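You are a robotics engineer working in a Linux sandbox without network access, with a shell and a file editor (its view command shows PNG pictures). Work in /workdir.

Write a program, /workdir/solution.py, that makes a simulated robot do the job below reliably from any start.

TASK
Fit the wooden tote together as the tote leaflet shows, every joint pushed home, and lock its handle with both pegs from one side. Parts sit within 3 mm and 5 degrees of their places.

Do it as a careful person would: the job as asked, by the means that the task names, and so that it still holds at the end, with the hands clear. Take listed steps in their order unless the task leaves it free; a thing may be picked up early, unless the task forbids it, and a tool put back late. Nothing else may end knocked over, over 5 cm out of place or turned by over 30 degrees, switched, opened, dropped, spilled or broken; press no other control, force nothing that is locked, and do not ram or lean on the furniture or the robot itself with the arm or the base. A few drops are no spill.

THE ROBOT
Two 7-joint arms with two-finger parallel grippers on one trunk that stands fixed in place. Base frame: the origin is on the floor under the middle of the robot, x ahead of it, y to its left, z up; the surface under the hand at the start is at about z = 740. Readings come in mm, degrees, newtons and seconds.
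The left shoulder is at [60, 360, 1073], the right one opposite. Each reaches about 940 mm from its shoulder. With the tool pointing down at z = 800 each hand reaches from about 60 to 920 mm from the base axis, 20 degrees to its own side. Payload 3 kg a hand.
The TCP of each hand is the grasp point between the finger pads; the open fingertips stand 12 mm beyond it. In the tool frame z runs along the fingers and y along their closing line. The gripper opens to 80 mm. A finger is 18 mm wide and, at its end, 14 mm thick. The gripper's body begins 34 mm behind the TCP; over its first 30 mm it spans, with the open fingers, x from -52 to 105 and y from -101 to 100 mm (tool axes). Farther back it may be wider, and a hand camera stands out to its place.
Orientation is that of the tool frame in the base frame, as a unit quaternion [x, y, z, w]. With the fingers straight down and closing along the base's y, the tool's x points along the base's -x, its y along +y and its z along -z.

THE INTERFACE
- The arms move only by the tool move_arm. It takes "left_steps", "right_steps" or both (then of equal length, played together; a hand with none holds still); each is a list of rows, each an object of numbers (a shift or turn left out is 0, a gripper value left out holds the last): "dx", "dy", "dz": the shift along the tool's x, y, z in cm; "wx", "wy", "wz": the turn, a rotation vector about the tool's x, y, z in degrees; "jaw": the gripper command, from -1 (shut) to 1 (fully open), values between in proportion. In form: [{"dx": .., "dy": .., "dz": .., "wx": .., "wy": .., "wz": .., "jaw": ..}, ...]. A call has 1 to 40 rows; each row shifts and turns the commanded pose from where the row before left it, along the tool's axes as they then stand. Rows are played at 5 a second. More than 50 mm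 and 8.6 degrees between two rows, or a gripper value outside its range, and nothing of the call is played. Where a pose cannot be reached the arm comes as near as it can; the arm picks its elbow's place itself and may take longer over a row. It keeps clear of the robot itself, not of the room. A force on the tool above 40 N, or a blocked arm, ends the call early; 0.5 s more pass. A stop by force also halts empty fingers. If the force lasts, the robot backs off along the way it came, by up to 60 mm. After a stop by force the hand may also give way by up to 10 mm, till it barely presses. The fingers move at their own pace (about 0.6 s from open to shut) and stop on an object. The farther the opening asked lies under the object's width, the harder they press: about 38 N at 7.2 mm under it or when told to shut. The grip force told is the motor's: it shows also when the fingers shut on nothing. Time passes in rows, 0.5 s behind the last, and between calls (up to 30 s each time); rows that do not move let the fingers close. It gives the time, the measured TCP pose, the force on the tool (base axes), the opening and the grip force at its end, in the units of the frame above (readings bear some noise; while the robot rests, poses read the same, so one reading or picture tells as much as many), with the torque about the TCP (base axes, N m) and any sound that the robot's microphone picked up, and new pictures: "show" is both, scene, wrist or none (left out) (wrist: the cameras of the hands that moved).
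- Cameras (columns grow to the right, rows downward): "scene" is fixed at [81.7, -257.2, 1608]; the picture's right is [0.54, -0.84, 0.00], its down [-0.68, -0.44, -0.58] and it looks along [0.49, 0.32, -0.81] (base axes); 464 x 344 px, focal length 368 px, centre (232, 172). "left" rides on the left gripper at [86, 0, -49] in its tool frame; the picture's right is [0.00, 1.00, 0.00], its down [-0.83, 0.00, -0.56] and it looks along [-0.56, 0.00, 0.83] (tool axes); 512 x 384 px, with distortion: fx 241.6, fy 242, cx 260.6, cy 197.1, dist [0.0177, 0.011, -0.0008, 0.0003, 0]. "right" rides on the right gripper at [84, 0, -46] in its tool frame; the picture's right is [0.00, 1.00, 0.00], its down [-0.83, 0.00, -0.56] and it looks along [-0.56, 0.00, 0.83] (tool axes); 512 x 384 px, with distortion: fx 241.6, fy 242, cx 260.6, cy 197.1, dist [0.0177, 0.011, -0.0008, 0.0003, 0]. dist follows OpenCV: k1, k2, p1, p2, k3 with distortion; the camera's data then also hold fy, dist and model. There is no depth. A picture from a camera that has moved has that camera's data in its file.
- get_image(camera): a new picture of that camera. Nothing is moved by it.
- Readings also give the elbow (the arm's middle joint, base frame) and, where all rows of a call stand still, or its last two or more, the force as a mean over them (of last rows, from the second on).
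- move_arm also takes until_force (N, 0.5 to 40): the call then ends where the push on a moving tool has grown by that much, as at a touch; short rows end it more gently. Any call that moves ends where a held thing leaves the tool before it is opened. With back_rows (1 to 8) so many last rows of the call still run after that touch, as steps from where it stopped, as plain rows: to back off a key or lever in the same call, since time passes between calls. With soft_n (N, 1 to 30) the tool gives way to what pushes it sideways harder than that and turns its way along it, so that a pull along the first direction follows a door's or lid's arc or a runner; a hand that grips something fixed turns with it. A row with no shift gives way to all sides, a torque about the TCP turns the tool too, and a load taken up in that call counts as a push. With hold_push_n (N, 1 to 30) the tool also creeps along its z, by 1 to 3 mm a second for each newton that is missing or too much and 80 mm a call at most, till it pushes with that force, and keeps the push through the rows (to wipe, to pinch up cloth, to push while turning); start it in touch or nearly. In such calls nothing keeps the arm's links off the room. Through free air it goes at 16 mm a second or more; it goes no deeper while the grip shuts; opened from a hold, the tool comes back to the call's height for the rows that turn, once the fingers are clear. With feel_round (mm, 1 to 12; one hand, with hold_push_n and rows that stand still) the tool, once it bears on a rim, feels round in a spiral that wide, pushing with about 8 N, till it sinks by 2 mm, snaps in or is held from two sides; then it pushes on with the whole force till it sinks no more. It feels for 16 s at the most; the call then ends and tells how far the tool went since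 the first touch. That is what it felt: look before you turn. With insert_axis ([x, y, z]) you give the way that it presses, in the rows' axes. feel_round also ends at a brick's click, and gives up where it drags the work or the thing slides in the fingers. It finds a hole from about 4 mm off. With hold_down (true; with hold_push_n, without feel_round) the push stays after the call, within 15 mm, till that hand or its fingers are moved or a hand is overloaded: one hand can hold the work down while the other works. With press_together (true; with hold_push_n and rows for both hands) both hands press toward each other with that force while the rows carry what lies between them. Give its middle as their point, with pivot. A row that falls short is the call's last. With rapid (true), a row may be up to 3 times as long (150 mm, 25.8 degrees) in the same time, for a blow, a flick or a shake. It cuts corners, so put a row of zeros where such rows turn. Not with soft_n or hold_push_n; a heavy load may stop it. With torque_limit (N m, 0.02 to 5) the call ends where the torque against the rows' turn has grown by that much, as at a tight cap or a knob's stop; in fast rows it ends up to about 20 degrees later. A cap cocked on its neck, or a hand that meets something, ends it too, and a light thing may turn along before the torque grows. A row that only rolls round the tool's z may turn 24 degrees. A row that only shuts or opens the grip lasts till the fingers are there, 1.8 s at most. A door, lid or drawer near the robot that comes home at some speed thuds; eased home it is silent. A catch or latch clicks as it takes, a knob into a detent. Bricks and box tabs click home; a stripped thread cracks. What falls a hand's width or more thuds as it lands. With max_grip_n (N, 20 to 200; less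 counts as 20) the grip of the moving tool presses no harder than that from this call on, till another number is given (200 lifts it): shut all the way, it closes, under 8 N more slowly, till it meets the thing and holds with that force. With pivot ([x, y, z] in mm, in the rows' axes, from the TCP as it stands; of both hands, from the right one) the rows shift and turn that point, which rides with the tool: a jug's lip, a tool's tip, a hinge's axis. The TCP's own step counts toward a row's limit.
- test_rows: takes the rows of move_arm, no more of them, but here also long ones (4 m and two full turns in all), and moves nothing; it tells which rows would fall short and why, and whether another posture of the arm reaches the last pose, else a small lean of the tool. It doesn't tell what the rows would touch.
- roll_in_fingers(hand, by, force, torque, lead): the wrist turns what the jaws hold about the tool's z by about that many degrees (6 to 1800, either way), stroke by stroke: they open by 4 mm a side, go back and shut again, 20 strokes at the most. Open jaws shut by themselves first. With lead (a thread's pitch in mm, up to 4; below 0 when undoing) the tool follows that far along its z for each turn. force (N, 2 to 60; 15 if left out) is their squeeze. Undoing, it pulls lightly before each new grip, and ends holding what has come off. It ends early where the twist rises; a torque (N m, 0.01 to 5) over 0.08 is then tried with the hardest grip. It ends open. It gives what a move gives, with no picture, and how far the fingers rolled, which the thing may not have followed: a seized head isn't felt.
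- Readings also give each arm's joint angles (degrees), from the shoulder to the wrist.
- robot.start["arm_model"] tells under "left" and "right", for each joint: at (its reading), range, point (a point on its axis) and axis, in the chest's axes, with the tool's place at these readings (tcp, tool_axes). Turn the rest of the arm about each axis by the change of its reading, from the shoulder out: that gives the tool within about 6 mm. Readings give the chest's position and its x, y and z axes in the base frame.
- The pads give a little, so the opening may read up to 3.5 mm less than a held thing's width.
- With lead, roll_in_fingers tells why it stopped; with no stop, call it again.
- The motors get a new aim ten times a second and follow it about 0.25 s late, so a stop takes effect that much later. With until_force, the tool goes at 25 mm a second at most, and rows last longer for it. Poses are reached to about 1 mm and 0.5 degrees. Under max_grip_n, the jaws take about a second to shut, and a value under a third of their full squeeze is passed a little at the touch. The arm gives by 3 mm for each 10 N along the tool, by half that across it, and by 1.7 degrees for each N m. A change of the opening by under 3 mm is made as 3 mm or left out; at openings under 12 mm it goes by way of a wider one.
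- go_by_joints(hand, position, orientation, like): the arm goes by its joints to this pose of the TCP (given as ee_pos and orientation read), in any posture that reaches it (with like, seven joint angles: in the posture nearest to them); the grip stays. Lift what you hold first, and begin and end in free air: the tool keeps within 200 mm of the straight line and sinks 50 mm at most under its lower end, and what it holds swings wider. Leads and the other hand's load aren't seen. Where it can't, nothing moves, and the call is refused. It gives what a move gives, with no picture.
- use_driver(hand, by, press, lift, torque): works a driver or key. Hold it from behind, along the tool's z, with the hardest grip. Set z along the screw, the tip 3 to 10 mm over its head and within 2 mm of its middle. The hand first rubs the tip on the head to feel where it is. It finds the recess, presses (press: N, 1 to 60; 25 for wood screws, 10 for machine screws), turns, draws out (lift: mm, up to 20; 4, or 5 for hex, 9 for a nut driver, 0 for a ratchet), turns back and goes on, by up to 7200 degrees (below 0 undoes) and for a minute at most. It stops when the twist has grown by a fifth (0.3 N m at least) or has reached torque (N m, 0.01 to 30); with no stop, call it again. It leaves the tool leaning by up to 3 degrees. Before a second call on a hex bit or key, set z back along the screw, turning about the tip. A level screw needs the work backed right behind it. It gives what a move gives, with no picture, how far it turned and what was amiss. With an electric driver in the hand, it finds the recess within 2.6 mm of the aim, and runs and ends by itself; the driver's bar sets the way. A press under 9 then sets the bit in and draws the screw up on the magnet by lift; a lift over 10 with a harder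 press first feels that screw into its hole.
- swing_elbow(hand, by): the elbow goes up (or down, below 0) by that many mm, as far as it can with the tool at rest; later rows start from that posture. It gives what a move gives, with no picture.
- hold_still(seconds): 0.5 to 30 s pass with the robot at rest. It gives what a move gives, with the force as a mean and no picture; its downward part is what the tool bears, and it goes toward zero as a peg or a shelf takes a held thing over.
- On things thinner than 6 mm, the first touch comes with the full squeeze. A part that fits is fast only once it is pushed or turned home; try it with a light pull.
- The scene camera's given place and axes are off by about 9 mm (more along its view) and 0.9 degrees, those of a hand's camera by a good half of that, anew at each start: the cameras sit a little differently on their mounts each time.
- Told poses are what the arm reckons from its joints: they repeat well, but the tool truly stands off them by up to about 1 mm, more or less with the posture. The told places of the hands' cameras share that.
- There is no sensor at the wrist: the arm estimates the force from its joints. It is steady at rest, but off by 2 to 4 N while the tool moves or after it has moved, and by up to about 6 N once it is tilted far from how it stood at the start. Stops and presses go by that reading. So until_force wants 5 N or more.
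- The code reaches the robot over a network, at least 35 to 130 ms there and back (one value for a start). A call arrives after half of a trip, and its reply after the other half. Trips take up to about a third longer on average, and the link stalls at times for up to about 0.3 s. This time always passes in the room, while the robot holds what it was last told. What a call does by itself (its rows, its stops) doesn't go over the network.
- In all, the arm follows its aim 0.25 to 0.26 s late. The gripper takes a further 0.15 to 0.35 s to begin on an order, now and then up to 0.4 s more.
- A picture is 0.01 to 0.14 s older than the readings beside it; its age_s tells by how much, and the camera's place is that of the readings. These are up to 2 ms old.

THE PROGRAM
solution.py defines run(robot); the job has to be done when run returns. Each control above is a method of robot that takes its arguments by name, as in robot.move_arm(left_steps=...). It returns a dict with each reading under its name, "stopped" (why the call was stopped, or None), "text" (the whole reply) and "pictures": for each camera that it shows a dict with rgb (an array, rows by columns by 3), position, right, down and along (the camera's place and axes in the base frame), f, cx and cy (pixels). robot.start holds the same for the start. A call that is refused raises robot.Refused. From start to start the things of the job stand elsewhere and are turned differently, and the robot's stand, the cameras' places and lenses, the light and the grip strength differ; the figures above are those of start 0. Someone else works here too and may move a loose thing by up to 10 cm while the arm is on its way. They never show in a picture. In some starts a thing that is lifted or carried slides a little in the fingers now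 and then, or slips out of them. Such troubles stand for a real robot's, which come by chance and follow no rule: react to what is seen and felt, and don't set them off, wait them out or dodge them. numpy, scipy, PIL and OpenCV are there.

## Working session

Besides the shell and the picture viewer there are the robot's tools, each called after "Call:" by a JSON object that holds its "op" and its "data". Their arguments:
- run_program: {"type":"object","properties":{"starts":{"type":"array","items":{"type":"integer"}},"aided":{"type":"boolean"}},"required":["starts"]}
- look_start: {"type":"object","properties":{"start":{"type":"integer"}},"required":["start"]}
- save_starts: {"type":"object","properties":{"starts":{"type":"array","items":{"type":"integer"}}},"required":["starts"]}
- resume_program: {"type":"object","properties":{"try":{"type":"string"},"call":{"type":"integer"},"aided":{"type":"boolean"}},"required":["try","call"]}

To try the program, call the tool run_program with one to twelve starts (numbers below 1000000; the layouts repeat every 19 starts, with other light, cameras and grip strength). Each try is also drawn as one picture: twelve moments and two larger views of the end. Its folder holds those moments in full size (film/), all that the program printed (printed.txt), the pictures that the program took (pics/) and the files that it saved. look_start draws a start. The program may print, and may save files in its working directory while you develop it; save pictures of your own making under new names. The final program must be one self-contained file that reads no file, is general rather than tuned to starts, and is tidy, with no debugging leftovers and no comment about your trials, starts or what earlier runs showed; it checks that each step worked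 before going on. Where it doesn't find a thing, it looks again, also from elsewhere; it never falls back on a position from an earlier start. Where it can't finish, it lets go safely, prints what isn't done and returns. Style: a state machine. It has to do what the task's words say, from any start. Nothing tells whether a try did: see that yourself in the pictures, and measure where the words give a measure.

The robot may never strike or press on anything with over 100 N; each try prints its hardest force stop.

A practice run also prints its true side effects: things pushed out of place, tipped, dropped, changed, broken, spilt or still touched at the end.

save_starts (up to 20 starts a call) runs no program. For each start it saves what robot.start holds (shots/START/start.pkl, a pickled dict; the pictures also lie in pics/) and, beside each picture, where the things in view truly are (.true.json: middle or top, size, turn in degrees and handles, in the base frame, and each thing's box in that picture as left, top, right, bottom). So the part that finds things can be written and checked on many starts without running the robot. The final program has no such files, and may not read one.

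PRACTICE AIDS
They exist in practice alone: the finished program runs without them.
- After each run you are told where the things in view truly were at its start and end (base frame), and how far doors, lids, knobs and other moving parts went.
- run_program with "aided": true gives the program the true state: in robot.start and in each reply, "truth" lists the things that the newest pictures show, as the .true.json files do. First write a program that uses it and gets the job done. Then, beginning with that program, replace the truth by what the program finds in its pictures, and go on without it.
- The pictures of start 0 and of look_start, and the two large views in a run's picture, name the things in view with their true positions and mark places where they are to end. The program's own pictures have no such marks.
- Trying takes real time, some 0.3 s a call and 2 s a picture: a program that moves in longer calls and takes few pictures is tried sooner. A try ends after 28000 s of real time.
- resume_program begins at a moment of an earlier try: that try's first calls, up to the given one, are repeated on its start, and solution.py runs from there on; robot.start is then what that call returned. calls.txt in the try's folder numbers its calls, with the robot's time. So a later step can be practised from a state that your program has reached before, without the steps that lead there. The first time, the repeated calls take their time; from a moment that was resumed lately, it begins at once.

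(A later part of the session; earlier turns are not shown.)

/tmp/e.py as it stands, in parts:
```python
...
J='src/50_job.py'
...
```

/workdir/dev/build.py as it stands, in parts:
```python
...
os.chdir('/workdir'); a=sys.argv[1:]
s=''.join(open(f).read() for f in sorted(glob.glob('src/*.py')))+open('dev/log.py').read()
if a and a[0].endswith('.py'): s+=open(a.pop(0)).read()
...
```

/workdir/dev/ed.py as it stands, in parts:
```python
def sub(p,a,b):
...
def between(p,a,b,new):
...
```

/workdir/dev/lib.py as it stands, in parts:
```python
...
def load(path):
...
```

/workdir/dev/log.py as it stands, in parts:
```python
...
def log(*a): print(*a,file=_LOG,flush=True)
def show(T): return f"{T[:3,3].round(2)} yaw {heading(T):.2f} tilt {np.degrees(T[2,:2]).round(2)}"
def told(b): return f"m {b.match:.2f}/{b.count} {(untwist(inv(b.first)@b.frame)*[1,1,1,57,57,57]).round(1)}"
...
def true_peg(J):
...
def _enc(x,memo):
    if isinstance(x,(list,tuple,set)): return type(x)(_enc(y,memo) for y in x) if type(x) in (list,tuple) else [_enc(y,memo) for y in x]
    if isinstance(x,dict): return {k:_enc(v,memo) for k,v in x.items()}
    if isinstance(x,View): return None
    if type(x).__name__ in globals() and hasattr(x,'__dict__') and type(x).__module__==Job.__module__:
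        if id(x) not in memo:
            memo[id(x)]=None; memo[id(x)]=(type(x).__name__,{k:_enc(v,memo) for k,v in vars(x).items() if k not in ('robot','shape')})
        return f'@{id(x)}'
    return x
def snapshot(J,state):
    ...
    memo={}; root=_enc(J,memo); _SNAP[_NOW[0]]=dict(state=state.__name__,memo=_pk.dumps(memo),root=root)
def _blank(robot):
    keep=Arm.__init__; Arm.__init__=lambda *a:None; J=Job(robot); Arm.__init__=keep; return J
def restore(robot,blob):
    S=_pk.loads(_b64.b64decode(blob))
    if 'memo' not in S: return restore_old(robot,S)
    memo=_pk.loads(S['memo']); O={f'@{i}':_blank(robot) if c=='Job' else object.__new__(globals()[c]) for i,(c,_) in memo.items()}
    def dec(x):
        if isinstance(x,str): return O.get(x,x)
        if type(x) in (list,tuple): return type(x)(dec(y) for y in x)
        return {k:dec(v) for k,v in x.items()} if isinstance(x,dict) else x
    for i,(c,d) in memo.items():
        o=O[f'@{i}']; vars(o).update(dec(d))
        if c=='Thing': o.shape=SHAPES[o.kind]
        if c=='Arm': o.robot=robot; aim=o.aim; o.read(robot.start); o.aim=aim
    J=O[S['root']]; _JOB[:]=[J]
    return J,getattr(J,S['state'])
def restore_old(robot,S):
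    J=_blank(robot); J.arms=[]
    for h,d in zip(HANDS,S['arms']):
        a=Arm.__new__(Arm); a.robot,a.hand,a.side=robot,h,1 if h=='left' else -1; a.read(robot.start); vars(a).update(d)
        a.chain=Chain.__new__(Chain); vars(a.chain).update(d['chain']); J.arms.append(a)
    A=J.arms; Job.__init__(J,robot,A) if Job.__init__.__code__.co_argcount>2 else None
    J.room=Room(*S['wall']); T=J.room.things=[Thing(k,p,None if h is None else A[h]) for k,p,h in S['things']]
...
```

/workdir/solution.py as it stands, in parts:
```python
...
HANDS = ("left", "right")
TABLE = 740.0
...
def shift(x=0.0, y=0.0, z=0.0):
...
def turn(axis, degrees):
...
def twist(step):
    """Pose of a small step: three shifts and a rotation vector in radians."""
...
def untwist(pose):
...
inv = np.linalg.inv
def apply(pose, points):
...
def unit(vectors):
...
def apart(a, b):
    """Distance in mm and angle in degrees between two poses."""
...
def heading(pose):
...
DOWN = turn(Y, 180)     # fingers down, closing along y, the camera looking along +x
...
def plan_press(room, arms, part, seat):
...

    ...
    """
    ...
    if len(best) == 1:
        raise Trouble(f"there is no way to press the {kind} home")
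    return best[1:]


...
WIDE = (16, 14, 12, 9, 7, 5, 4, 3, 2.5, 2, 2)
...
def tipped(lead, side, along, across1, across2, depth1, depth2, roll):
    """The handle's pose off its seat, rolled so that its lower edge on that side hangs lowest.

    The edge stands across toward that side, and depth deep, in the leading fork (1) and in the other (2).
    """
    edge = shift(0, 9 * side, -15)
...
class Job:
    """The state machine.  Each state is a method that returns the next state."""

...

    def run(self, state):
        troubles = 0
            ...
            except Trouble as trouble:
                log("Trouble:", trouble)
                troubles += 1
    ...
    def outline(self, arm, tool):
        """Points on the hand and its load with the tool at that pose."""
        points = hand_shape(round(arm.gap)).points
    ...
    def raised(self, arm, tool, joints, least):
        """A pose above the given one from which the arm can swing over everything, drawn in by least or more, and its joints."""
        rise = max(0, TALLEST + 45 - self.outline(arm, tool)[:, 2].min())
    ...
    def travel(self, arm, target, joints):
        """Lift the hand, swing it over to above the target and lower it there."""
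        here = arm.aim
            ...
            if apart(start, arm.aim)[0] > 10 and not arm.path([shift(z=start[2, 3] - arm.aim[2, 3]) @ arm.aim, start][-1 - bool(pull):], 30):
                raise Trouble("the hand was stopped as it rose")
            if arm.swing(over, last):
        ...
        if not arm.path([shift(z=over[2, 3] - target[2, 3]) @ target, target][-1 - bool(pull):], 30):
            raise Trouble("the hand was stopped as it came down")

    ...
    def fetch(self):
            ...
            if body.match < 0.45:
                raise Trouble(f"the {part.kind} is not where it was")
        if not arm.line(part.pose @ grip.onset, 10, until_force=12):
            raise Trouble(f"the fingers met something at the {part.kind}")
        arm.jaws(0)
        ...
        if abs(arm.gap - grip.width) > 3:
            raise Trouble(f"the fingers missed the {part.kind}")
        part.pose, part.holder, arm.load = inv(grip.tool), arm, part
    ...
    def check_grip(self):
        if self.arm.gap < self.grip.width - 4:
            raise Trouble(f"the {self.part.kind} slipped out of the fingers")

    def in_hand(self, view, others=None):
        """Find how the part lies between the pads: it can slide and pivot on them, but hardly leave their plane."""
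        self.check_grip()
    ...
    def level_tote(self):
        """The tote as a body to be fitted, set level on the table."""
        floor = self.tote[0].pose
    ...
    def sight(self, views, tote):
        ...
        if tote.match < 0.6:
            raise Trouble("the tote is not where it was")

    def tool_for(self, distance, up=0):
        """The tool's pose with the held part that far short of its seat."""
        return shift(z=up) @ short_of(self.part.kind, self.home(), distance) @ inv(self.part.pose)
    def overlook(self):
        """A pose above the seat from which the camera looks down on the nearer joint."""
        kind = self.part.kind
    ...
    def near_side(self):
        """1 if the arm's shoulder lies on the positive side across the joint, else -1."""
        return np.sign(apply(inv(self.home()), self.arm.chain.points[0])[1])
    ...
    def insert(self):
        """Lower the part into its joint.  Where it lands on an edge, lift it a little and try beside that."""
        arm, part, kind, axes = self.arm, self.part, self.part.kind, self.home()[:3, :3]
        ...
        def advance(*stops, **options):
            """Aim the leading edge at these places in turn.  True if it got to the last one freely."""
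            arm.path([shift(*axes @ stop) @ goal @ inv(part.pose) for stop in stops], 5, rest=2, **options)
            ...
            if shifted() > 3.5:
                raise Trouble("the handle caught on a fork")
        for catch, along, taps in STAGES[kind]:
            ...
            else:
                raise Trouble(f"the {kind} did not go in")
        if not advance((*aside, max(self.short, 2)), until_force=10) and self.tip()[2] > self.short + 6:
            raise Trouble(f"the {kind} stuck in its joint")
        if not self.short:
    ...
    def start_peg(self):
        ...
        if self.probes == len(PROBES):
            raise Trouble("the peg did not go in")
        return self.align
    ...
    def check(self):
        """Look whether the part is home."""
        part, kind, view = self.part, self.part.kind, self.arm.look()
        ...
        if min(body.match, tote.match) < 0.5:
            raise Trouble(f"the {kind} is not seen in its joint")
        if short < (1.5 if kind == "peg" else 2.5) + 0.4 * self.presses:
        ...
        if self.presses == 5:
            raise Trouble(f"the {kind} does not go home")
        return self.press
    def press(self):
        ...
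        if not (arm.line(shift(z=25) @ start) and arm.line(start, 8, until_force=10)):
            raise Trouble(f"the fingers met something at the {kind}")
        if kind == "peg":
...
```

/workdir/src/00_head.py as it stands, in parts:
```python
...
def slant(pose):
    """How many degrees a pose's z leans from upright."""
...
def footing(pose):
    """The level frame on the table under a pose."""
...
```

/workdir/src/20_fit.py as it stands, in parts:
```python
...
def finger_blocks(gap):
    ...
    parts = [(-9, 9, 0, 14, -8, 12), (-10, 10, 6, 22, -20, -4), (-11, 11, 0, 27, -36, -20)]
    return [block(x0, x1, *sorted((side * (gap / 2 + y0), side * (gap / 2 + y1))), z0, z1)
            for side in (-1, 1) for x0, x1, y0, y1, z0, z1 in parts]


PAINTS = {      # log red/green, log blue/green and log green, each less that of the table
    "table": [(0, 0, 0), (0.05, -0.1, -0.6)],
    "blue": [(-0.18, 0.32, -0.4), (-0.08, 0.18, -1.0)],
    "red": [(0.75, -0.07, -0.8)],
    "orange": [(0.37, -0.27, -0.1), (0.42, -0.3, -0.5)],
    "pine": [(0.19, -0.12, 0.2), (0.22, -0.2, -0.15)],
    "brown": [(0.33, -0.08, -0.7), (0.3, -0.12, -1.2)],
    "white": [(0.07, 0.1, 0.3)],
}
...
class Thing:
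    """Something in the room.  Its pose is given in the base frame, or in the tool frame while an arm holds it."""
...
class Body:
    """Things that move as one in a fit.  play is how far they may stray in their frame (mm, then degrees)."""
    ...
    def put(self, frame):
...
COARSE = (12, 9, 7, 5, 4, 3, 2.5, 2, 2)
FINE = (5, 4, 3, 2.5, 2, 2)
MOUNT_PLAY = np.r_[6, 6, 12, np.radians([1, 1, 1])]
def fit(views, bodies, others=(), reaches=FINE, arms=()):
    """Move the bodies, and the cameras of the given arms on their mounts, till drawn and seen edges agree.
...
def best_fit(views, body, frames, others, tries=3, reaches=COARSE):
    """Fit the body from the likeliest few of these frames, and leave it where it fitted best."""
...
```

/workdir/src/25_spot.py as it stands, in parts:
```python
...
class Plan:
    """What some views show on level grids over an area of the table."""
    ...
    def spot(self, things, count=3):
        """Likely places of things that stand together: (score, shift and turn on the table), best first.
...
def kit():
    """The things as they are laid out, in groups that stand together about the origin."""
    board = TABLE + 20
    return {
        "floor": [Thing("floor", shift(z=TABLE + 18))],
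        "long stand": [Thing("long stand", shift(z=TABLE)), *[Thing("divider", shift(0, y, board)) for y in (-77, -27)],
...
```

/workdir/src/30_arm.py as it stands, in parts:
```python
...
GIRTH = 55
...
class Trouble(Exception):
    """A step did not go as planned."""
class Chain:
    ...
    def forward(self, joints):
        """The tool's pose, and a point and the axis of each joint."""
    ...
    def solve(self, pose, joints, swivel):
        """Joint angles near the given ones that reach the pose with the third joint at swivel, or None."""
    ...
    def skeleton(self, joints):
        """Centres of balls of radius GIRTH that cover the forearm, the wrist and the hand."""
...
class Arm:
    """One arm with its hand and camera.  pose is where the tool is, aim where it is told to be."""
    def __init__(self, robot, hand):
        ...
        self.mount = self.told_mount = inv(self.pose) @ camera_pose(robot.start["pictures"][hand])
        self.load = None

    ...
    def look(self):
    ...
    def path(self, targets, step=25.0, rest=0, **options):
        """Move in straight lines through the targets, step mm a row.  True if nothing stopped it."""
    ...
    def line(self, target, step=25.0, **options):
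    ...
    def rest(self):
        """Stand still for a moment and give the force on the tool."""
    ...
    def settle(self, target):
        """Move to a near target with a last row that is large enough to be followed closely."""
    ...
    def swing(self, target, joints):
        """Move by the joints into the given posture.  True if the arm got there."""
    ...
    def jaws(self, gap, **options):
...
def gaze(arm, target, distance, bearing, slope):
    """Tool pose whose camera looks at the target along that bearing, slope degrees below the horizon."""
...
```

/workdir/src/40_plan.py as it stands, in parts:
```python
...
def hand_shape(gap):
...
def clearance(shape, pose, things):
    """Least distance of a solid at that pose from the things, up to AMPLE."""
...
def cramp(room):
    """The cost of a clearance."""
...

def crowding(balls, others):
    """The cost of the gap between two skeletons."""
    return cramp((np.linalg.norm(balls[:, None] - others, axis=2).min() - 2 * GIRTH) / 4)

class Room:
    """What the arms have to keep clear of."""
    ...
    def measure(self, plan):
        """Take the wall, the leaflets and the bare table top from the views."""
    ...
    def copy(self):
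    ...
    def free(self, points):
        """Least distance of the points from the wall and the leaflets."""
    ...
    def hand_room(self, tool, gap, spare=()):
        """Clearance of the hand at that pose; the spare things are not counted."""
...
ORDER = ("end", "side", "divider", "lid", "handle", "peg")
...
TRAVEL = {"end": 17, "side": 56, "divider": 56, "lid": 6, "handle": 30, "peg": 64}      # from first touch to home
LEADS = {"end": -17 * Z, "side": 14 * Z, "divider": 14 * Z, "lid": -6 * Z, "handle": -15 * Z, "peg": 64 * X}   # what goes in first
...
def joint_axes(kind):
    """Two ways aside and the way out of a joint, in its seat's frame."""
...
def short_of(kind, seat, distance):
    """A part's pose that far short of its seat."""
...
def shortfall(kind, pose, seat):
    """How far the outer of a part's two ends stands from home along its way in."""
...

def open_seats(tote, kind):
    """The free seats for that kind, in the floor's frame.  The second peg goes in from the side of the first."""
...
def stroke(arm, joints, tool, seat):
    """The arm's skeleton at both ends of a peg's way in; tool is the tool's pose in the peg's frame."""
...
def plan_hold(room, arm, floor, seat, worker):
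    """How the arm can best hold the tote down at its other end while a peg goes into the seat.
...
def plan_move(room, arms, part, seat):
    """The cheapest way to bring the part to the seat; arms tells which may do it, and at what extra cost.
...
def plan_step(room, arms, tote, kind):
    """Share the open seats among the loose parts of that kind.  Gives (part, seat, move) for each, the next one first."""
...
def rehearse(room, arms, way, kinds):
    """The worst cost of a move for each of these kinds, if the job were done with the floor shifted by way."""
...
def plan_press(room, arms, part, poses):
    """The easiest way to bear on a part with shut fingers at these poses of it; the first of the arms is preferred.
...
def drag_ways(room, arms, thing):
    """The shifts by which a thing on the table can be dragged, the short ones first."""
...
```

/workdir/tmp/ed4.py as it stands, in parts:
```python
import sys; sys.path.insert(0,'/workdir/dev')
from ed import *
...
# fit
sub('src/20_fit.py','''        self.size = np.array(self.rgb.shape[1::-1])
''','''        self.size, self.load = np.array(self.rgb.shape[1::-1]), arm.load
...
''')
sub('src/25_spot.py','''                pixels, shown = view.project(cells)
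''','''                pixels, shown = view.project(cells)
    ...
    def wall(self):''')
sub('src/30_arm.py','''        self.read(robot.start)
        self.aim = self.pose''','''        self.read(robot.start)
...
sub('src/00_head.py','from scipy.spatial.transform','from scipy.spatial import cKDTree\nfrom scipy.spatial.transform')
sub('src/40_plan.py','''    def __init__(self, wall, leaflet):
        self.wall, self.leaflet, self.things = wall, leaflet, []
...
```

```bash
cd /workdir; cat > src/50_job.py <<'E'
# ---------------------------------------------------------------- moving about

PARKED = {"left": shift(260, 400, 1340) @ DOWN, "right": shift(360, -420, 1150) @ DOWN}
TALLEST = TABLE + 160


class Mover:
    """Takes the hands from place to place over the table."""

    def __init__(self, robot):
        self.arms = [Arm(robot, hand) for hand in HANDS]
        self.room = Room([thing for group in kit() for thing in group])

    def other(self, arm):
        return self.arms[1 - self.arms.index(arm)]

    def outline(self, arm, tool):
        """Points on the hand and its load with the tool at that pose."""
        points = hand_shape(round(arm.gap)).points
        if arm.load:
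            points = np.vstack([points, apply(arm.load.pose, arm.load.shape.points)])
        return apply(tool, points)

    def raised(self, arm, tool, joints, least):
        """A pose above the given one from which the arm can swing over everything, drawn in by least or more, and its joints."""
        rise = max(0, TALLEST + 45 - self.outline(arm, tool)[:, 2].min())
        inward = unit((arm.chain.points[0] - tool[:3, 3]) * (1, 1, 0))
        for pull in range(least, 260, 15):
            pose = shift(*(pull * inward + rise * Z)) @ tool
            found = arm.chain.solve(pose, joints, joints[2])
            if found is not None and found[3] > 45:
                return pose, found
        raise Trouble("there is no room to lift the hand")

    def swing_room(self, arm, first, last):
        """Least distance of the hand and its load from the wall, the leaflets and the other arm on a way by the joints."""
        other = self.other(arm).chain.skeleton(self.other(arm).joints)
        return min(min(self.room.free(self.outline(arm, arm.chain.forward(joints)[0])), gap_between(arm.chain.skeleton(joints), other))
                   for joints in np.linspace(first, last, 16))

    def travel(self, arm, target, joints):
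        """Lift the hand, swing it over to above the target and lower it there."""
        here, posture = arm.aim, arm.joints
        if joints is None:
            raise Trouble("that place is out of reach")
        for pull in (0, 60, 120, 180):
            (start, first), (over, last) = self.raised(arm, here, posture, pull), self.raised(arm, target, joints, pull)
            if self.swing_room(arm, first, last) < 12:
                continue
            if apart(start, arm.aim)[0] > 10 and not arm.path(by_the_top(arm.aim, start), 30):
                raise Trouble("the hand was stopped as it rose")
            if arm.swing(over, last):
                break
        else:
            raise Trouble("the arm found no way over")
        if not arm.path(by_the_top(over, target), 30):
            raise Trouble("the hand was stopped as it came down")

    def go(self, arm, target):
        self.travel(arm, target, self.room.posture(arm, [target])[1])

    def park(self, arm):
        if apart(arm.aim, PARKED[arm.hand])[0] > 20:
            self.go(arm, PARKED[arm.hand])


def by_the_top(start, end):
    """A way between two poses that goes sideways at the height of the higher one."""
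    low, high = sorted((start, end), key=lambda pose: pose[2, 3])
    corner = shift(z=high[2, 3] - low[2, 3]) @ low
    return [corner, end] if apart(corner, high)[0] > 40 and apart(corner, low)[0] > 5 else [end]


# ---------------------------------------------------------------- the job

SIGHTS = [      # what each camera looks at, in a first and a second round: target, distance, bearing, slope
    {"left": [((690, 200), 430, 0, 66), ((660, 500), 430, 45, 60), ((660, 60), 400, -65, 60)],
     "right": [((720, -80), 430, 0, 66), ((640, 160), 400, 70, 60), ((640, -160), 400, -35, 64)]},
    {"left": [((520, 480), 380, 10, 75), ((480, 180), 380, -40, 72), ((720, 330), 360, -15, 55)],
     "right": [((520, -180), 380, -10, 75), ((500, 60), 380, 45, 72), ((740, -40), 360, 30, 55)]},
]
COMFORT = 10.0      # the cost up to which a move is easy enough
STIFFNESS = 2.1     # of the arm, N/mm
HOLD, PUSH = 24, 9  # N, to hold the tote down and to push a peg

# how far a thing may be from where it is expected, in mm and degrees
ON_TABLE = np.array([15, 15, 0.5, 0.1, 0.1, 8])
ON_STAND = np.array([5, 5, 2, 2, 3, 4])
NUDGED = np.array([5, 5, 1, 0.3, 0.3, 3])
IN_HAND = np.array([4, 0.5, 4, 0.1, 4, 0.3])
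LID_IN_HAND = np.array([4, 0.5, 4, 0.5, 4, 3])
IN_JOINT = np.array([2, 2, 5, 1, 2, 1])
IN_HOLE = np.array([5, 0.5, 0.5, 0, 1, 1])

# offsets along and across a joint that are tried in turn where a part lands on an edge
ACROSS = [(0, 0), (0, 0.6), (0, -0.6), (0.4, 0), (0, 1.2), (0, -1.2), (1.2, 0), (-1.2, 0), (1.2, 0.6), (-1.2, -0.6),
          (1.2, -0.6), (-1.2, 0.6), (0, 1.8), (0, -1.8)]
ALONG = [(0, 0), (0.8, 0), (-0.8, 0), (0, 0.4), (0, -0.4), (1.6, 0), (-1.6, 0), (0.8, 0.4), (-0.8, -0.4), (2.4, 0), (-2.4, 0)]
AROUND = [(0, 0), *[radius * np.array([np.sin(angle), np.cos(angle)]) for radius, count in ((0.9, 5), (1.8, 9))
                    for angle in np.arange(count) * 4 * np.pi / count]]
PROBES = [(0, 0), (-1.1, 0), (1.1, 0), (0, 1), (0, -1), (-2.2, 0), (2.2, 0), (-1.1, 1), (-1.1, -1), (1.1, 1), (1.1, -1)]
LAP = [(56, 6, ACROSS), (28, -6, ALONG)]    # first into the slots, a little to one end; then along them till the notches meet
STAGES = {      # where edges meet on the way in: distance from home, shift along the joint before it, offsets to try
    "end": [(17, 0, ACROSS)], "side": LAP, "divider": LAP, "lid": [(6, 0, AROUND)], "handle": [],
}
FORKING = [     # the handle's way into its forks; see tipped()
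    [(-3.5, -3.5, -3.5, -4, -4, 0), (-3.5, -3.5, -3.5, -4, -8, 22), (-3.5, -3.5, -3.5, 4.5, -5, 22)],
    [(-3.5, 0, -3.5, 4.5, -5, 22)], [(2.5, 0, -3.5, 4.5, -5, 22)], [(2.5, 0.3, -3.5, 4.5, 4.5, 22)], [(2.5, 1, 1, 4.5, 4.5, 22)],
    [(2, 3, 3, 4.5, 4.5, 10), (1.5, 4, 4, 5, 5, 4), (1.5, 4.2, 4.2, 7, 7, 0)], [(0, 0, 0, 7, 7, 0)], [(0, 0, 0, 12, 12, 0)]]


def tipped(lead, side, along, across1, across2, depth1, depth2, roll):
    """The handle's pose off its seat, rolled so that its lower edge on that side hangs lowest.

    The edge stands across toward that side, and depth deep, in the leading fork (1) and in the other (2).
    """
    edge = shift(0, 9 * side, -15)
    middle = shift(lead * along, side * (across1 + across2) / 2, TRAVEL["handle"] - (depth1 + depth2) / 2)
    skew = twist(np.array([0, 0, 0, 0, depth1 - depth2, side * (across1 - across2)]) * lead / 200)
    return middle @ edge @ skew @ turn(X, -side * roll) @ inv(edge)


class Job(Mover):
    """The state machine.  Each state is a method that returns the next state."""

    def __init__(self, robot):
        super().__init__(robot)
        self.start_views = [arm.view(robot.start) for arm in self.arms]
        self.tote = self.room.things[:1]        # the floor and what is fitted on it
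        self.arm, self.part = self.arms[0], None
        self.seat = self.short = self.origin = self.way = self.goal = self.idle = None
        self.presses = self.drags = 0

    def run(self, state):
        troubles = 0
        while state:
            snapshot(self, state)
            try:
                state = state()
            except Trouble as trouble:
                log("Trouble:", trouble)
                troubles += 1
                state = self.recover if troubles < 6 else None

    def home(self):
        """Where the part in work is to go."""
        return self.tote[0].pose @ self.seat

    def loose(self):
        return [thing for kind in ORDER for thing in self.room.things if thing.kind == kind and thing not in self.tote]

    def touching(self, thing):
        """The other things that this one rests on or bears."""
        return [other for other in self.room.things if other is not thing and other.holder is None
                and clearance(thing.shape, thing.pose, [other]) < 2]

    # ------------------------------------------------------------ finding the things

    def scan(self, sights):
        """Pictures of the table from these sights."""
        views = []
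        for arm in self.arms:
            self.park(self.other(arm))
            for target, *way in sights[arm.hand]:
                self.go(arm, gaze(arm, (*target, TABLE), *way))
                views.append(arm.look())
        return views

    def find(self, things, plan, arms=()):
        """Fit things that stand together where they were, or else wherever the views show them."""
        body = Body(things, ON_TABLE, footing(things[0].pose))
        fit(plan.views, [body], self.room.things, COARSE)
        if body.match < 0.78:
            about = [Thing(thing.kind, shift(z=TABLE) @ seat) for thing, seat in zip(things, body.seats)]
            places = [place @ shift(z=TABLE) for _, place in plan.spot(about)]
            if arms:
                body.first = places[0]
                body.put(places[0])
                fit(plan.views, [body], self.room.things, WIDE, arms)
            if body.match < 0.78:
                best_fit(plan.views, body, [body.first, *places], self.room.things, 4, WIDE)
        log("  find", things[0].kind, told(body), check(things[0]))
        return body

    def survey(self):
        """Find the kit as it is laid out, and how the cameras sit on the hands."""
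        views, groups = self.start_views, kit()
        for sights in SIGHTS:
            views = views + self.scan(sights)
            plan, bodies, self.room.things = Plan(views), [], []
            for group in groups:
                bodies.append(self.find(group, plan, () if bodies else self.arms))
                self.room.things += group
            fit(views, bodies, (), COARSE, self.arms)
            log("survey", [round(b.match, 2) for b in bodies], [untwist(inv(a.told_mount) @ a.mount)[:3] for a in self.arms])
            if min(body.match for body in bodies) > 0.7:
                break
        else:
            raise Trouble("not all of the kit is found")
        self.room.measure(plan)
        self.tote = self.room.things[:1]
        return self.arrange

    def refit(self, views, part):
        """Fit a loose part where it was, or a little way along its slot."""
        on_table = part.pose[2, 3] < TABLE + 17 and slant(part.pose) < 2
        body = Body([part], ON_TABLE if on_table else ON_STAND)
        frames = [part.pose @ shift(x) @ turn(Y, pitch) for x in range(-24, 25, 2) for pitch in (-3, 0, 3)]
        best_fit(views, body, [part.pose] if on_table or part.kind == "peg" else frames, self.room.things)
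        return body

    def search(self):
        """Look over the whole table and find every thing anew."""
        views = []
        for sights in SIGHTS:
            views += self.scan(sights)
            plan, parts = Plan(views), [part for part in self.loose() if part.holder is None]
            stands = [thing for thing in self.room.things[1:] if thing.kind not in ORDER]
            groups = [self.tote] + [[stand, *[part for part in self.touching(stand) if part in parts]] for stand in stands]
            missing = [group[0] for group in groups if self.find(group, plan).match < 0.6]
            for part in parts:
                pose = part.pose
                body = self.refit(views, part)
                log("  refit", part.kind, told(body), check(part))
                if body.match < 0.7:
                    part.pose = pose
                    if not self.hunt(part, plan):
                        missing.append(part)
            if not missing:
                return self.choose
        raise Trouble(f"the {missing[0].kind} is not found")

    def hunt(self, part, plan):
        return part.kind in ("lid", "handle") and self.find([part], plan).match > 0.7

    # ------------------------------------------------------------ choosing what to do next

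    def arrange(self):
        """Rehearse the job.  If some move is too cramped or too far, drag the floor to a better place first."""
        def worry(costs):
            return sum(max(cost - COMFORT, 0) for cost in costs.values())

        costs = rehearse(self.room, self.arms, np.zeros(3), ORDER)
        hard = [kind for kind in ORDER if costs[kind] > COMFORT]
        log("rehearsal", {k: round(float(c), 1) for k, c in costs.items()})
        self.part, self.way, best = self.tote[0], None, (worry(costs) - 2, 0)
        for way in drag_ways(self.room, self.arms, self.part) if hard and self.drags < 3 else ():
            if best[0] == 0 and np.linalg.norm(way) > np.linalg.norm(self.way) + 1:
                break
            if worry(rehearse(self.room, self.arms, way, hard)) <= best[0]:
                costs = rehearse(self.room, self.arms, way, ORDER)
                if (rating := (worry(costs), sum(costs.values()) + np.linalg.norm(way) / 10)) < best:
                    self.way, best = way, rating
        return self.choose if self.way is None else self.drag

    def choose(self):
        """Take the next part in the leaflet's order, and plan its move."""
        if not self.loose():
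            return self.finish
        kind, floor = self.loose()[0].kind, self.tote[0].pose
        for self.part in [part for part in self.loose() if part.kind == kind and part.holder is None]:
            for self.seat in open_seats(self.tote, kind):
                if in_joint(kind, self.part.pose, self.home()):
                    return self.press
        self.part, seat, (cost, *move) = plan_step(self.room, self.arms, self.tote, kind)[0]
        if move:
            self.arm, self.arm.grip, seat, self.short = move
            self.seat, self.presses = inv(floor) @ seat, 0
            log("choose", kind, self.arm.hand, round(cost, 1), self.arm.grip.name, self.short)
            return self.bring if self.part.holder else self.fetch
        if kind in ("lid", "handle") and self.part.holder is None:
            for self.way in drag_ways(self.room, self.arms, self.part):
                moved = self.room.copy()
                part = moved.things[self.room.things.index(self.part)]
                part.pose = shift(*self.way) @ part.pose
                if plan_move(moved, dict.fromkeys(self.arms, 0), part, seat)[0] < COMFORT - 3:
                    return self.drag
        raise Trouble(f"there is no way to bring the {kind}")

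    def drag(self):
        """Bear on a thing with the shut fingers and slide it along the table."""
        thing, way = self.part, self.way
        self.drags += 1
        _, self.arm, tool, joints = plan_press(self.room, self.arms, thing, [shift(*way) @ thing.pose, thing.pose])
        arm = self.arm
        log("drag", thing.kind, arm.hand, way)
        self.park(self.other(arm))
        arm.jaws(0)
        self.travel(arm, shift(z=70) @ thing.pose @ tool, joints)
        if self.refit([arm.look()], thing).match < 0.6:
            raise Trouble(f"the {thing.kind} is not where it was")
        self.bear(arm, thing.pose @ tool, 14 if thing.kind == "floor" else 5)
        arm.line(shift(*way) @ arm.aim, 4, rest=2)
        log("  dragged", arm.force)
        arm.line(shift(z=75) @ arm.aim, 15)
        frames = [shift(*share * way) @ thing.pose @ turn(Z, yaw) for share in np.arange(0, 1.11, 0.05) for yaw in range(-6, 7, 2)]
        thing.pose = shift(*way) @ thing.pose
        body = best_fit([arm.look()], Body([thing], ON_TABLE), frames, self.room.things)
        log("  lies", told(body), check(thing))
        if body.match < 0.7:
            raise Trouble(f"the {thing.kind} did not follow the fingers")
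        return self.arrange if thing.kind == "floor" else self.choose

    def bear(self, arm, touch, force):
        """Lower the fingers to where they should touch, and on till they press with that force."""
        if not (arm.line(shift(z=30) @ touch) and arm.line(shift(z=5) @ touch, 8, until_force=10)):
            raise Trouble("the fingers met something on their way down")
        idle = arm.rest()[2]
        for depth in np.arange(force / 6, force / STIFFNESS + 8, 1.5):
            arm.line(shift(z=-depth) @ touch, 4, rest=2)
            if arm.force[2] - idle > force:
                log("  bears", round(depth, 1), arm.force, idle)
                return
        raise Trouble("the fingers found nothing to bear on")

    # ------------------------------------------------------------ taking a part

    def fetch(self):
        """Look at the part from above and from near, grip it and lift it."""
        arm, part, grip = self.arm, self.part, self.arm.grip
        self.park(self.other(arm))
        arm.jaws(grip.opening)
        self.travel(arm, shift(z=90) @ part.pose @ grip.onset, self.room.posture(arm, [shift(z=up) @ part.pose @ grip.onset for up in (0, 90)])[1])
        views, self.origin = [], part.pose
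        for up in (90, 35):
            if views:
                arm.line(shift(z=up) @ part.pose @ grip.onset)
            views.append(arm.look())
            body = self.refit(views, part)
            log("  see", part.kind, views[-1].id, told(body), check(part))
            if body.match < 0.6:
                part.pose = self.origin
                raise Trouble(f"the {part.kind} is not where it was")
        if self.room.hand_room(part.pose @ grip.onset, grip.opening, [part]) < 1:
            arm.line(shift(z=55) @ arm.aim)
            return self.choose
        if not arm.line(part.pose @ grip.onset, 10, until_force=12):
            raise Trouble(f"the fingers met something at the {part.kind}")
        arm.jaws(0)
        log("  gap", arm.gap, arm.force)
        if abs(arm.gap - grip.width) > 3:
            raise Trouble(f"the fingers missed the {part.kind}")
        self.origin, under = part.pose, [thing for thing in self.touching(part) if thing.kind not in ORDER]
        part.pose, part.holder, arm.load = inv(grip.tool), arm, part
        if under and part.kind != "peg" and 1.5 < slant(self.origin) < 25:
            arm.line(levelled(part.shape, self.origin) @ grip.tool, 2)
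        if not (arm.line(shift(z=40) @ arm.aim, 10) and arm.line(shift(z=50) @ arm.aim)):
            raise Trouble(f"the {part.kind} did not come up")
        view = arm.look()
        self.in_hand(view)
        for stand in under:
            body = Body([copy.copy(stand)], NUDGED)
            fit([view], [body], [thing for thing in self.room.things if thing is not stand], COARSE)
            log("  stand", told(body))
        return self.bring

    def check_grip(self):
        if self.arm.gap < self.arm.grip.width - 4:
            raise Trouble(f"the {self.part.kind} slipped out of the fingers")

    def in_hand(self, view):
        """Find how the part lies between the pads: it can slide and pivot on them, but hardly leave their plane."""
        self.check_grip()
        part, others = self.part, self.room.things
        body = Body([part], LID_IN_HAND if part.kind == "lid" else IN_HAND, part.pose @ self.arm.grip.tool)
        x, _, z, _, pivot, _ = untwist(body.frame)
        body.first = flat = twist(np.array([x, 0, z, 0, pivot, 0]))
        fit([view], [body], others, COARSE)
        if body.match < 0.75:
            down = view.tool[2, :3] * (-1, 0, -1)
            slides = [shift(*down * slide) @ flat @ turn(Y, pivot) for slide in range(0, 26, 2) for pivot in np.arange(-24, 25, 1.5)]
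            best_fit([view], body, slides, others)
        body.first = np.eye(4)
        log("  in hand", view.id, told(body), self.arm.gap)

    # ------------------------------------------------------------ lining a part up

    def level_tote(self):
        """The tote as a body to be fitted, set level on the table."""
        tote = Body(self.tote, NUDGED)
        tote.first = footing(self.tote[0].pose) @ shift(z=18)
        tote.put(tote.first)
        return tote

    def sight(self, views, tote):
        """Take one more picture, and find both the held part and the tote."""
        views.append(self.arm.look())
        self.in_hand(views[-1])
        fit(views, [tote], self.room.things, COARSE if len(views) == 1 else FINE)
        log("  tote", told(tote), check(self.tote[0]))
        if tote.match < 0.65:
            raise Trouble("the tote is not where it was")

    def tool_for(self, distance, up=0):
        """The tool's pose with the held part that far short of its seat."""
        return shift(z=up) @ short_of(self.part.kind, self.home(), distance) @ inv(self.part.pose)

    def near_side(self):
        """1 if the arm's shoulder lies on the positive side across the joint, else -1."""
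        return np.sign(apply(inv(self.home()), self.arm.chain.points[0])[1])

    def overlook(self):
        """A pose above the seat from which the camera looks down on the nearer joint."""
        kind = self.part.kind
        tool = self.tool_for(TRAVEL[kind] + (10 if kind == "peg" else 5), 50)
        aside = 65 * self.near_side() * self.home()[:3, 1] if kind == "handle" else 0
        return shift(*unit(tool[:3, 0] * (1, 1, 0)) * (40 if kind in ("side", "handle") else 0) + aside) @ tool

    def bring(self):
        """Carry the part over its joint."""
        self.park(self.other(self.arm))
        _, joints = self.room.posture(self.arm, [self.tool_for(0), self.tool_for(TRAVEL[self.part.kind], 40)])
        self.travel(self.arm, self.overlook(), joints)
        return self.align

    def align(self):
        """Bring the part square before its joint, by sight."""
        arm, hover = self.arm, TRAVEL[self.part.kind] + (8 if self.part.kind == "peg" else 12)
        views, tote = [], self.level_tote()
        self.sight(views, tote)
        if not (arm.path([self.tool_for(hover, 43), shift(z=2) @ self.tool_for(hover) @ turn(Z, 1.3)], 15) and arm.line(self.tool_for(hover))):
            raise Trouble(f"the {self.part.kind} met something before its joint")
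        if self.part.kind == "peg":
            self.steady(inv(self.part.pose))
        for _ in range(2):
            self.sight(views, tote)
            miss = untwist(inv(arm.pose) @ self.tool_for(hover))
            log("  askew", miss * [1, 1, 1, 57, 57, 57])
            if np.degrees(np.linalg.norm(miss[3:])) < 0.3:
                break
            arm.settle(arm.aim @ twist(miss))
        for distance in (6, 3):
            arm.line(shift(*self.axes() @ ((0, 0, TRAVEL[self.part.kind] + distance) - self.tip())) @ arm.aim, 8)
        self.goal, self.idle = shift(*self.axes()[:, 2] * -self.tip()[2]) @ arm.aim @ self.part.pose, arm.rest()
        log("    from", self.tip())
        return self.pin if self.part.kind == "peg" else self.insert

    def steady(self, tool):
        """Hold the tote down with the other hand, or the peg would shove it away."""
        arm, helper = self.arm, self.other(self.arm)
        _, touch, joints = plan_hold(self.room, helper, self.tote[0].pose, self.home(), stroke(arm, arm.joints, tool, self.home()))
        if touch is None:
            raise Trouble("the other hand can't hold the tote")
        log("  hold", round(_, 1), show(touch))
        helper.jaws(0)
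        self.travel(helper, shift(z=40) @ touch, joints)
        self.bear(helper, touch, HOLD)

    def let_up(self):
        """Take the other hand off the tote."""
        helper = self.other(self.arm)
        if apart(helper.aim, PARKED[helper.hand])[0] > 20:
            helper.line(shift(z=40) @ helper.aim, 8)
            self.park(helper)

    # ------------------------------------------------------------ putting a part in

    def axes(self):
        return self.home()[:3, :3] @ joint_axes(self.part.kind)

    def tip(self):
        """How far the leading edge of the held part stands from home, in the joint's axes."""
        lead = LEADS[self.part.kind]
        return (apply(self.arm.pose @ self.part.pose, lead) - apply(self.home(), lead)) @ self.axes()

    def advance(self, *stops, **options):
        """Aim the leading edge at these places in turn.  True if it got to the last one freely."""
        arm = self.arm
        arm.path([shift(*self.axes() @ stop) @ self.goal @ inv(self.part.pose) for stop in stops], 5, rest=2, **options)
        lag = self.tip()[2] - stops[-1][2] + self.resistance() / STIFFNESS
        log("    ", np.array(stops[-1]), self.tip(), ((arm.force - self.idle) @ self.axes()).round(1), round(lag, 1))
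        self.check_grip()
        return not arm.stopped and lag < 2.3

    def resistance(self):
        return (self.arm.force - self.idle) @ self.axes()[:, 2]

    def shifted(self):
        """Look how far the part has moved in the fingers; it is aimed by its new place from then on."""
        part, held = self.part, self.part.pose
        self.in_hand(self.arm.look())
        moved = np.abs(apply(inv(held) @ part.pose, part.shape.bounds) - part.shape.bounds).max()
        if moved < 0.7:
            part.pose = held
        return moved

    def insert(self):
        """Lower the part into its joint.  Where it lands on an edge, lift it a little and try beside that."""
        arm, kind, aside = self.arm, self.part.kind, np.zeros(2)
        if kind == "handle":
            seat = self.home()
            lead, side = np.sign(arm.pose[:3, 0] @ seat[:3, 0]), self.near_side()
            for way in FORKING:
                arm.path([seat @ tipped(lead, side, *stop) @ inv(seat) @ self.goal @ inv(self.part.pose) for stop in way], 4, rest=2)
                log("    roll", way[-1], self.tip(), ((arm.force - self.idle) @ self.axes()).round(1))
            if self.shifted() > 3.5:
                raise Trouble("the handle caught on a fork")
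        for catch, along, taps in STAGES[kind]:
            stops = [(*aside, catch + 4)] if catch < TRAVEL[kind] else []
            for aside in aside + (along, 0) + np.array(taps):
                if self.advance(*stops, (*aside, catch + 2), (*aside, catch - 3.7)) and (catch < 10 or self.advance((*aside, catch - 9))):
                    break
                stops = [(*aside, catch + 3)]
                self.advance(*stops)
                self.shifted()
            else:
                raise Trouble(f"the {kind} did not go in")
        if not self.advance((*aside, max(self.short, 2)), until_force=10) and self.tip()[2] > self.short + 6:
            raise Trouble(f"the {kind} stuck in its joint")
        if not self.short:
            self.advance((*aside, -8))
            self.advance((*aside, 0))
        return self.release

    def pin(self):
        """Push the peg through fork and handle in small steps.  Where it catches, draw it back a little and try beside that."""
        mouth = TRAVEL["peg"]
        distance, centre, least = mouth + 3, np.array([-0.5, 0]), mouth + 3
        probes = list(PROBES)
        while probes:
            aside = centre + probes.pop(0)
            self.advance((*aside, distance + 2), (*aside, distance))
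            while self.resistance() < PUSH and distance > -8:
                distance -= 2
                self.advance((*aside, distance))
            short = self.tip()[2]
            if short < 1.5:
                self.advance((*aside, short))
                return self.release
            if short < min(least - 8, mouth - 8):
                centre, least, probes = aside, short, PROBES[1:]
            distance = short + 5
            self.advance((*aside, distance))
            if distance > mouth:
                self.shifted()
        raise Trouble("the peg did not go in")

    def release(self):
        arm, part = self.arm, self.part
        arm.jaws(arm.grip.width + 8)
        part.pose, part.holder, arm.load = arm.pose @ part.pose, None, None
        self.let_up()
        arm.line(shift(z=70) @ arm.aim, 15)
        return self.check

    def check(self):
        """Look whether the part is home."""
        part, kind, view = self.part, self.part.kind, self.arm.look()
        tote = self.level_tote()
        fit([view], [tote], self.room.things, COARSE)
        part.pose = self.home()
        body = Body([part], IN_HOLE if kind == "peg" else IN_JOINT)
        fit([view], [body], self.room.things, COARSE)
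        if body.match < 0.75 or kind == "peg":
            frames = [short_of(kind, self.home(), distance) @ turn(Y, pivot)
                      for distance in range(TRAVEL[kind] + 2) for pivot in ([0] if kind == "peg" else range(-12, 13, 2))]
            best_fit([view], body, frames, self.room.things, 4)
        short = shortfall(kind, part.pose, self.home())
        log("  seated", view.id, told(body), told(tote), check(part), "short", round(short, 1), true_peg(self))
        if min(body.match, tote.match) < 0.55:
            raise Trouble(f"the {kind} is not seen in its joint")
        if short < (2 if kind == "peg" else 2.5) + 0.4 * self.presses:
            part.pose = self.home()
            self.tote.append(part)
            return self.choose
        if self.presses >= 5:
            raise Trouble(f"the {kind} does not go home")
        return self.press

    def press(self):
        """Push the part home with the shut fingers."""
        part, kind, seat = self.part, self.part.kind, self.home()
        self.presses += 1
        cost, *press = plan_press(self.room, [self.arm, self.other(self.arm)], part, [seat, part.pose])
        if not press:
            raise Trouble(f"there is no way to press the {kind} home")
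        self.arm, tool, joints = press
        arm, start = self.arm, short_of(kind, seat, shortfall(kind, part.pose, seat) + 7) @ tool
        log("  press", arm.hand)
        self.park(self.other(arm))
        arm.jaws(0)
        self.travel(arm, shift(z=70) @ start, joints)
        if not (arm.line(shift(z=25) @ start) and arm.line(start, 8, until_force=10)):
            raise Trouble(f"the fingers met something at the {kind}")
        if kind == "peg":
            self.steady(tool)
        arm.line(short_of(kind, seat, -10) @ tool, 2 if kind == "peg" else 4, until_force=PUSH if kind == "peg" else 18)
        log("    pressed", apply(inv(seat) @ arm.pose @ inv(tool), np.zeros(3)), arm.force)
        arm.line(short_of(kind, arm.aim @ inv(tool), 8) @ tool, 8)
        self.let_up()
        arm.line(shift(z=70) @ short_of(kind, seat, 10) @ tool, 15)
        return self.check

    # ------------------------------------------------------------ troubles and the end

    def recover(self):
        """Get the hands free of the work, then look at everything anew."""
        arm, part = self.arm, self.arm.load
        arm.rest()
        if part and arm.gap > arm.grip.width - 4:
            held = arm.pose @ part.pose
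            if in_joint(part.kind, held, self.home(), 15):
                arm.line(shift(*self.axes()[:, 2] * (TRAVEL[part.kind] + 20 - shortfall(part.kind, held, self.home()))) @ arm.aim, 6)
        elif part:
            log("LOST", part.kind, show(arm.pose), "from", show(self.origin))
            part.pose, part.holder, arm.load = self.origin, None, None
        elif arm.gap > 3:
            arm.jaws(arm.grip.opening)
        self.let_up()
        arm.line(shift(z=60) @ arm.aim, 15)
        return self.search

    def finish(self):
        for arm in self.arms:
            self.park(arm)
E
cat > tmp/ed5.py <<'E'
import sys; sys.path.insert(0,'/workdir/dev')
from ed import *
sub('src/20_fit.py','''FINE = (5''','''WIDE = (16, 14, *COARSE)
FINE = (5''')
between('src/25_spot.py','    return {\n        "floor"',None,'''    return [
        [Thing("floor", shift(z=TABLE + 18))],
        [Thing("long stand", shift(z=TABLE)), *[Thing("divider", shift(0, y, board)) for y in (-77, -27)],
         *[Thing("end", shift(0, y, board)) for y in (25, 77)]],
        [Thing("short stand", shift(z=TABLE)), *[Thing("side", shift(0, y, board)) for y in (-26, 26)]],
        [Thing("peg rest", shift(z=TABLE)), *[Thing("peg", shift(-27, y, board)) for y in (-24.5, 24.5)]],
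        [Thing("lid", shift(z=TABLE + 6))],
        [Thing("handle", shift(z=TABLE + 15))],
    ]


''')
sub('src/30_arm.py','self.load = None','self.load = self.grip = None')
sub('src/40_plan.py','''def crowding(balls, others):
    """The cost of the gap between two skeletons."""
    return cramp((np.linalg.norm(balls[:, None] - others, axis=2).min() - 2 * GIRTH) / 4)''','''def gap_between(balls, others):
    """The gap between two skeletons."""
    return np.linalg.norm(balls[:, None] - others, axis=2).min() - 2 * GIRTH


def crowding(balls, others):
    return cramp(gap_between(balls, others) / 4)''')
sub('src/40_plan.py','''def open_seats(''','''def in_joint(kind, pose, seat, beyond=-4):
    """Whether a part stands in line with its seat, and no more than beyond mm short of entering it."""
    *aside, out = apply(inv(seat), pose[:3, 3]) @ joint_axes(kind)
    lined_up = abs(pose[:3, 0] @ seat[:3, 0]) > 0.96 and pose[:3, 2] @ seat[:3, 2] > 0.96
    return lined_up and np.linalg.norm(aside) < 10 + max(beyond, 0) and -8 < out < TRAVEL[kind] + max(beyond, -TRAVEL[kind] / 4)


def levelled(shape, pose):
    """The pose of a board that hangs askew in its stand, turned level about the rail that bears it."""
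    first, last = apply(pose, shape.bounds * X)
    pivot = first + (last - first) * np.clip((TABLE + 20 - first[2]) / (last[2] - first[2] + 1e-6), 0, 1)
    return shift(*pivot) @ turn(Z, heading(pose)) @ shift(-apply(inv(pose), pivot)[0])


def open_seats(''')
between('dev/log.py','def _blank','def restore(','''def _blank(robot): return object.__new__(Job)
''')
between('dev/log.py','def restore_old','def run(','')
sub('dev/log.py',"    if 'memo' not in S: return restore_old(robot,S)\n","")
sub('dev/log.py',"    J=O[S['root']]; _JOB[:]=[J]\n","""    J=O[S['root']]; _JOB[:]=[J]
    if not hasattr(J,'drags'):
        J.drags=0; J.room.bare=cKDTree(np.stack(np.meshgrid(np.arange(340,J.room.leaflet,4),np.arange(-300,J.room.wall,4)),-1).reshape(-1,2))
        for a in J.arms: a.grip=J.grip
    if 'upgrade' in globals(): upgrade(J)
""")
sub('dev/log.py',"    if isinstance(x,View): return None\n","    if isinstance(x,View): return None\n    if isinstance(x,cKDTree): return ('tree',np.int16(x.data[::3]))\n")
sub('dev/log.py',"        if isinstance(x,str): return O.get(x,x)\n","        if isinstance(x,str): return O.get(x,x)\n        if type(x) is tuple and len(x)==2 and isinstance(x[0],str) and x[0]=='tree': return cKDTree(x[1])\n")
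sub('dev/log.py',"if k not in ('robot','shape')","if k not in ('robot','shape','grid')")
E
python tmp/ed5.py; grep -n '^== \(fetch\|bring\)' runs/039_start42/log.txt | tail -12 | head -8; python dev/build.py 039_start42:480; python -m pyflakes solution.py 2>/dev/null | head
```

```text
160:== bring t=318.1 real=328
182:== fetch t=345.1 real=358
187:== bring t=365.4 real=372
208:== fetch t=390.8 real=398
213:== bring t=414.9 real=413
239:== fetch t=452.5 real=468
244:== bring t=473.9 real=486
389:== bring t=684.4 real=717
039_start42 align 478.1 call 339Traceback (most recent call last):
  File "/workdir/tmp/ed5.py", line 44, in <module>
    between('dev/log.py','def restore_old','def run(','')
    ~~~~~~~^^^^^^^^^^^^^^^^^^^^^^^^^^^^^^^^^^^^^^^^^^^^^^
  File "/workdir/dev/ed.py", line 4, in between
    p='/workdir/'+p; s=open(p).read(); i=s.index(a); j=s.index(b,i) if b else len(s); open(p,'w').write(s[:i]+new+s[j:])
                                                       ~~~~~~~^^^^^
ValueError: substring not found
```

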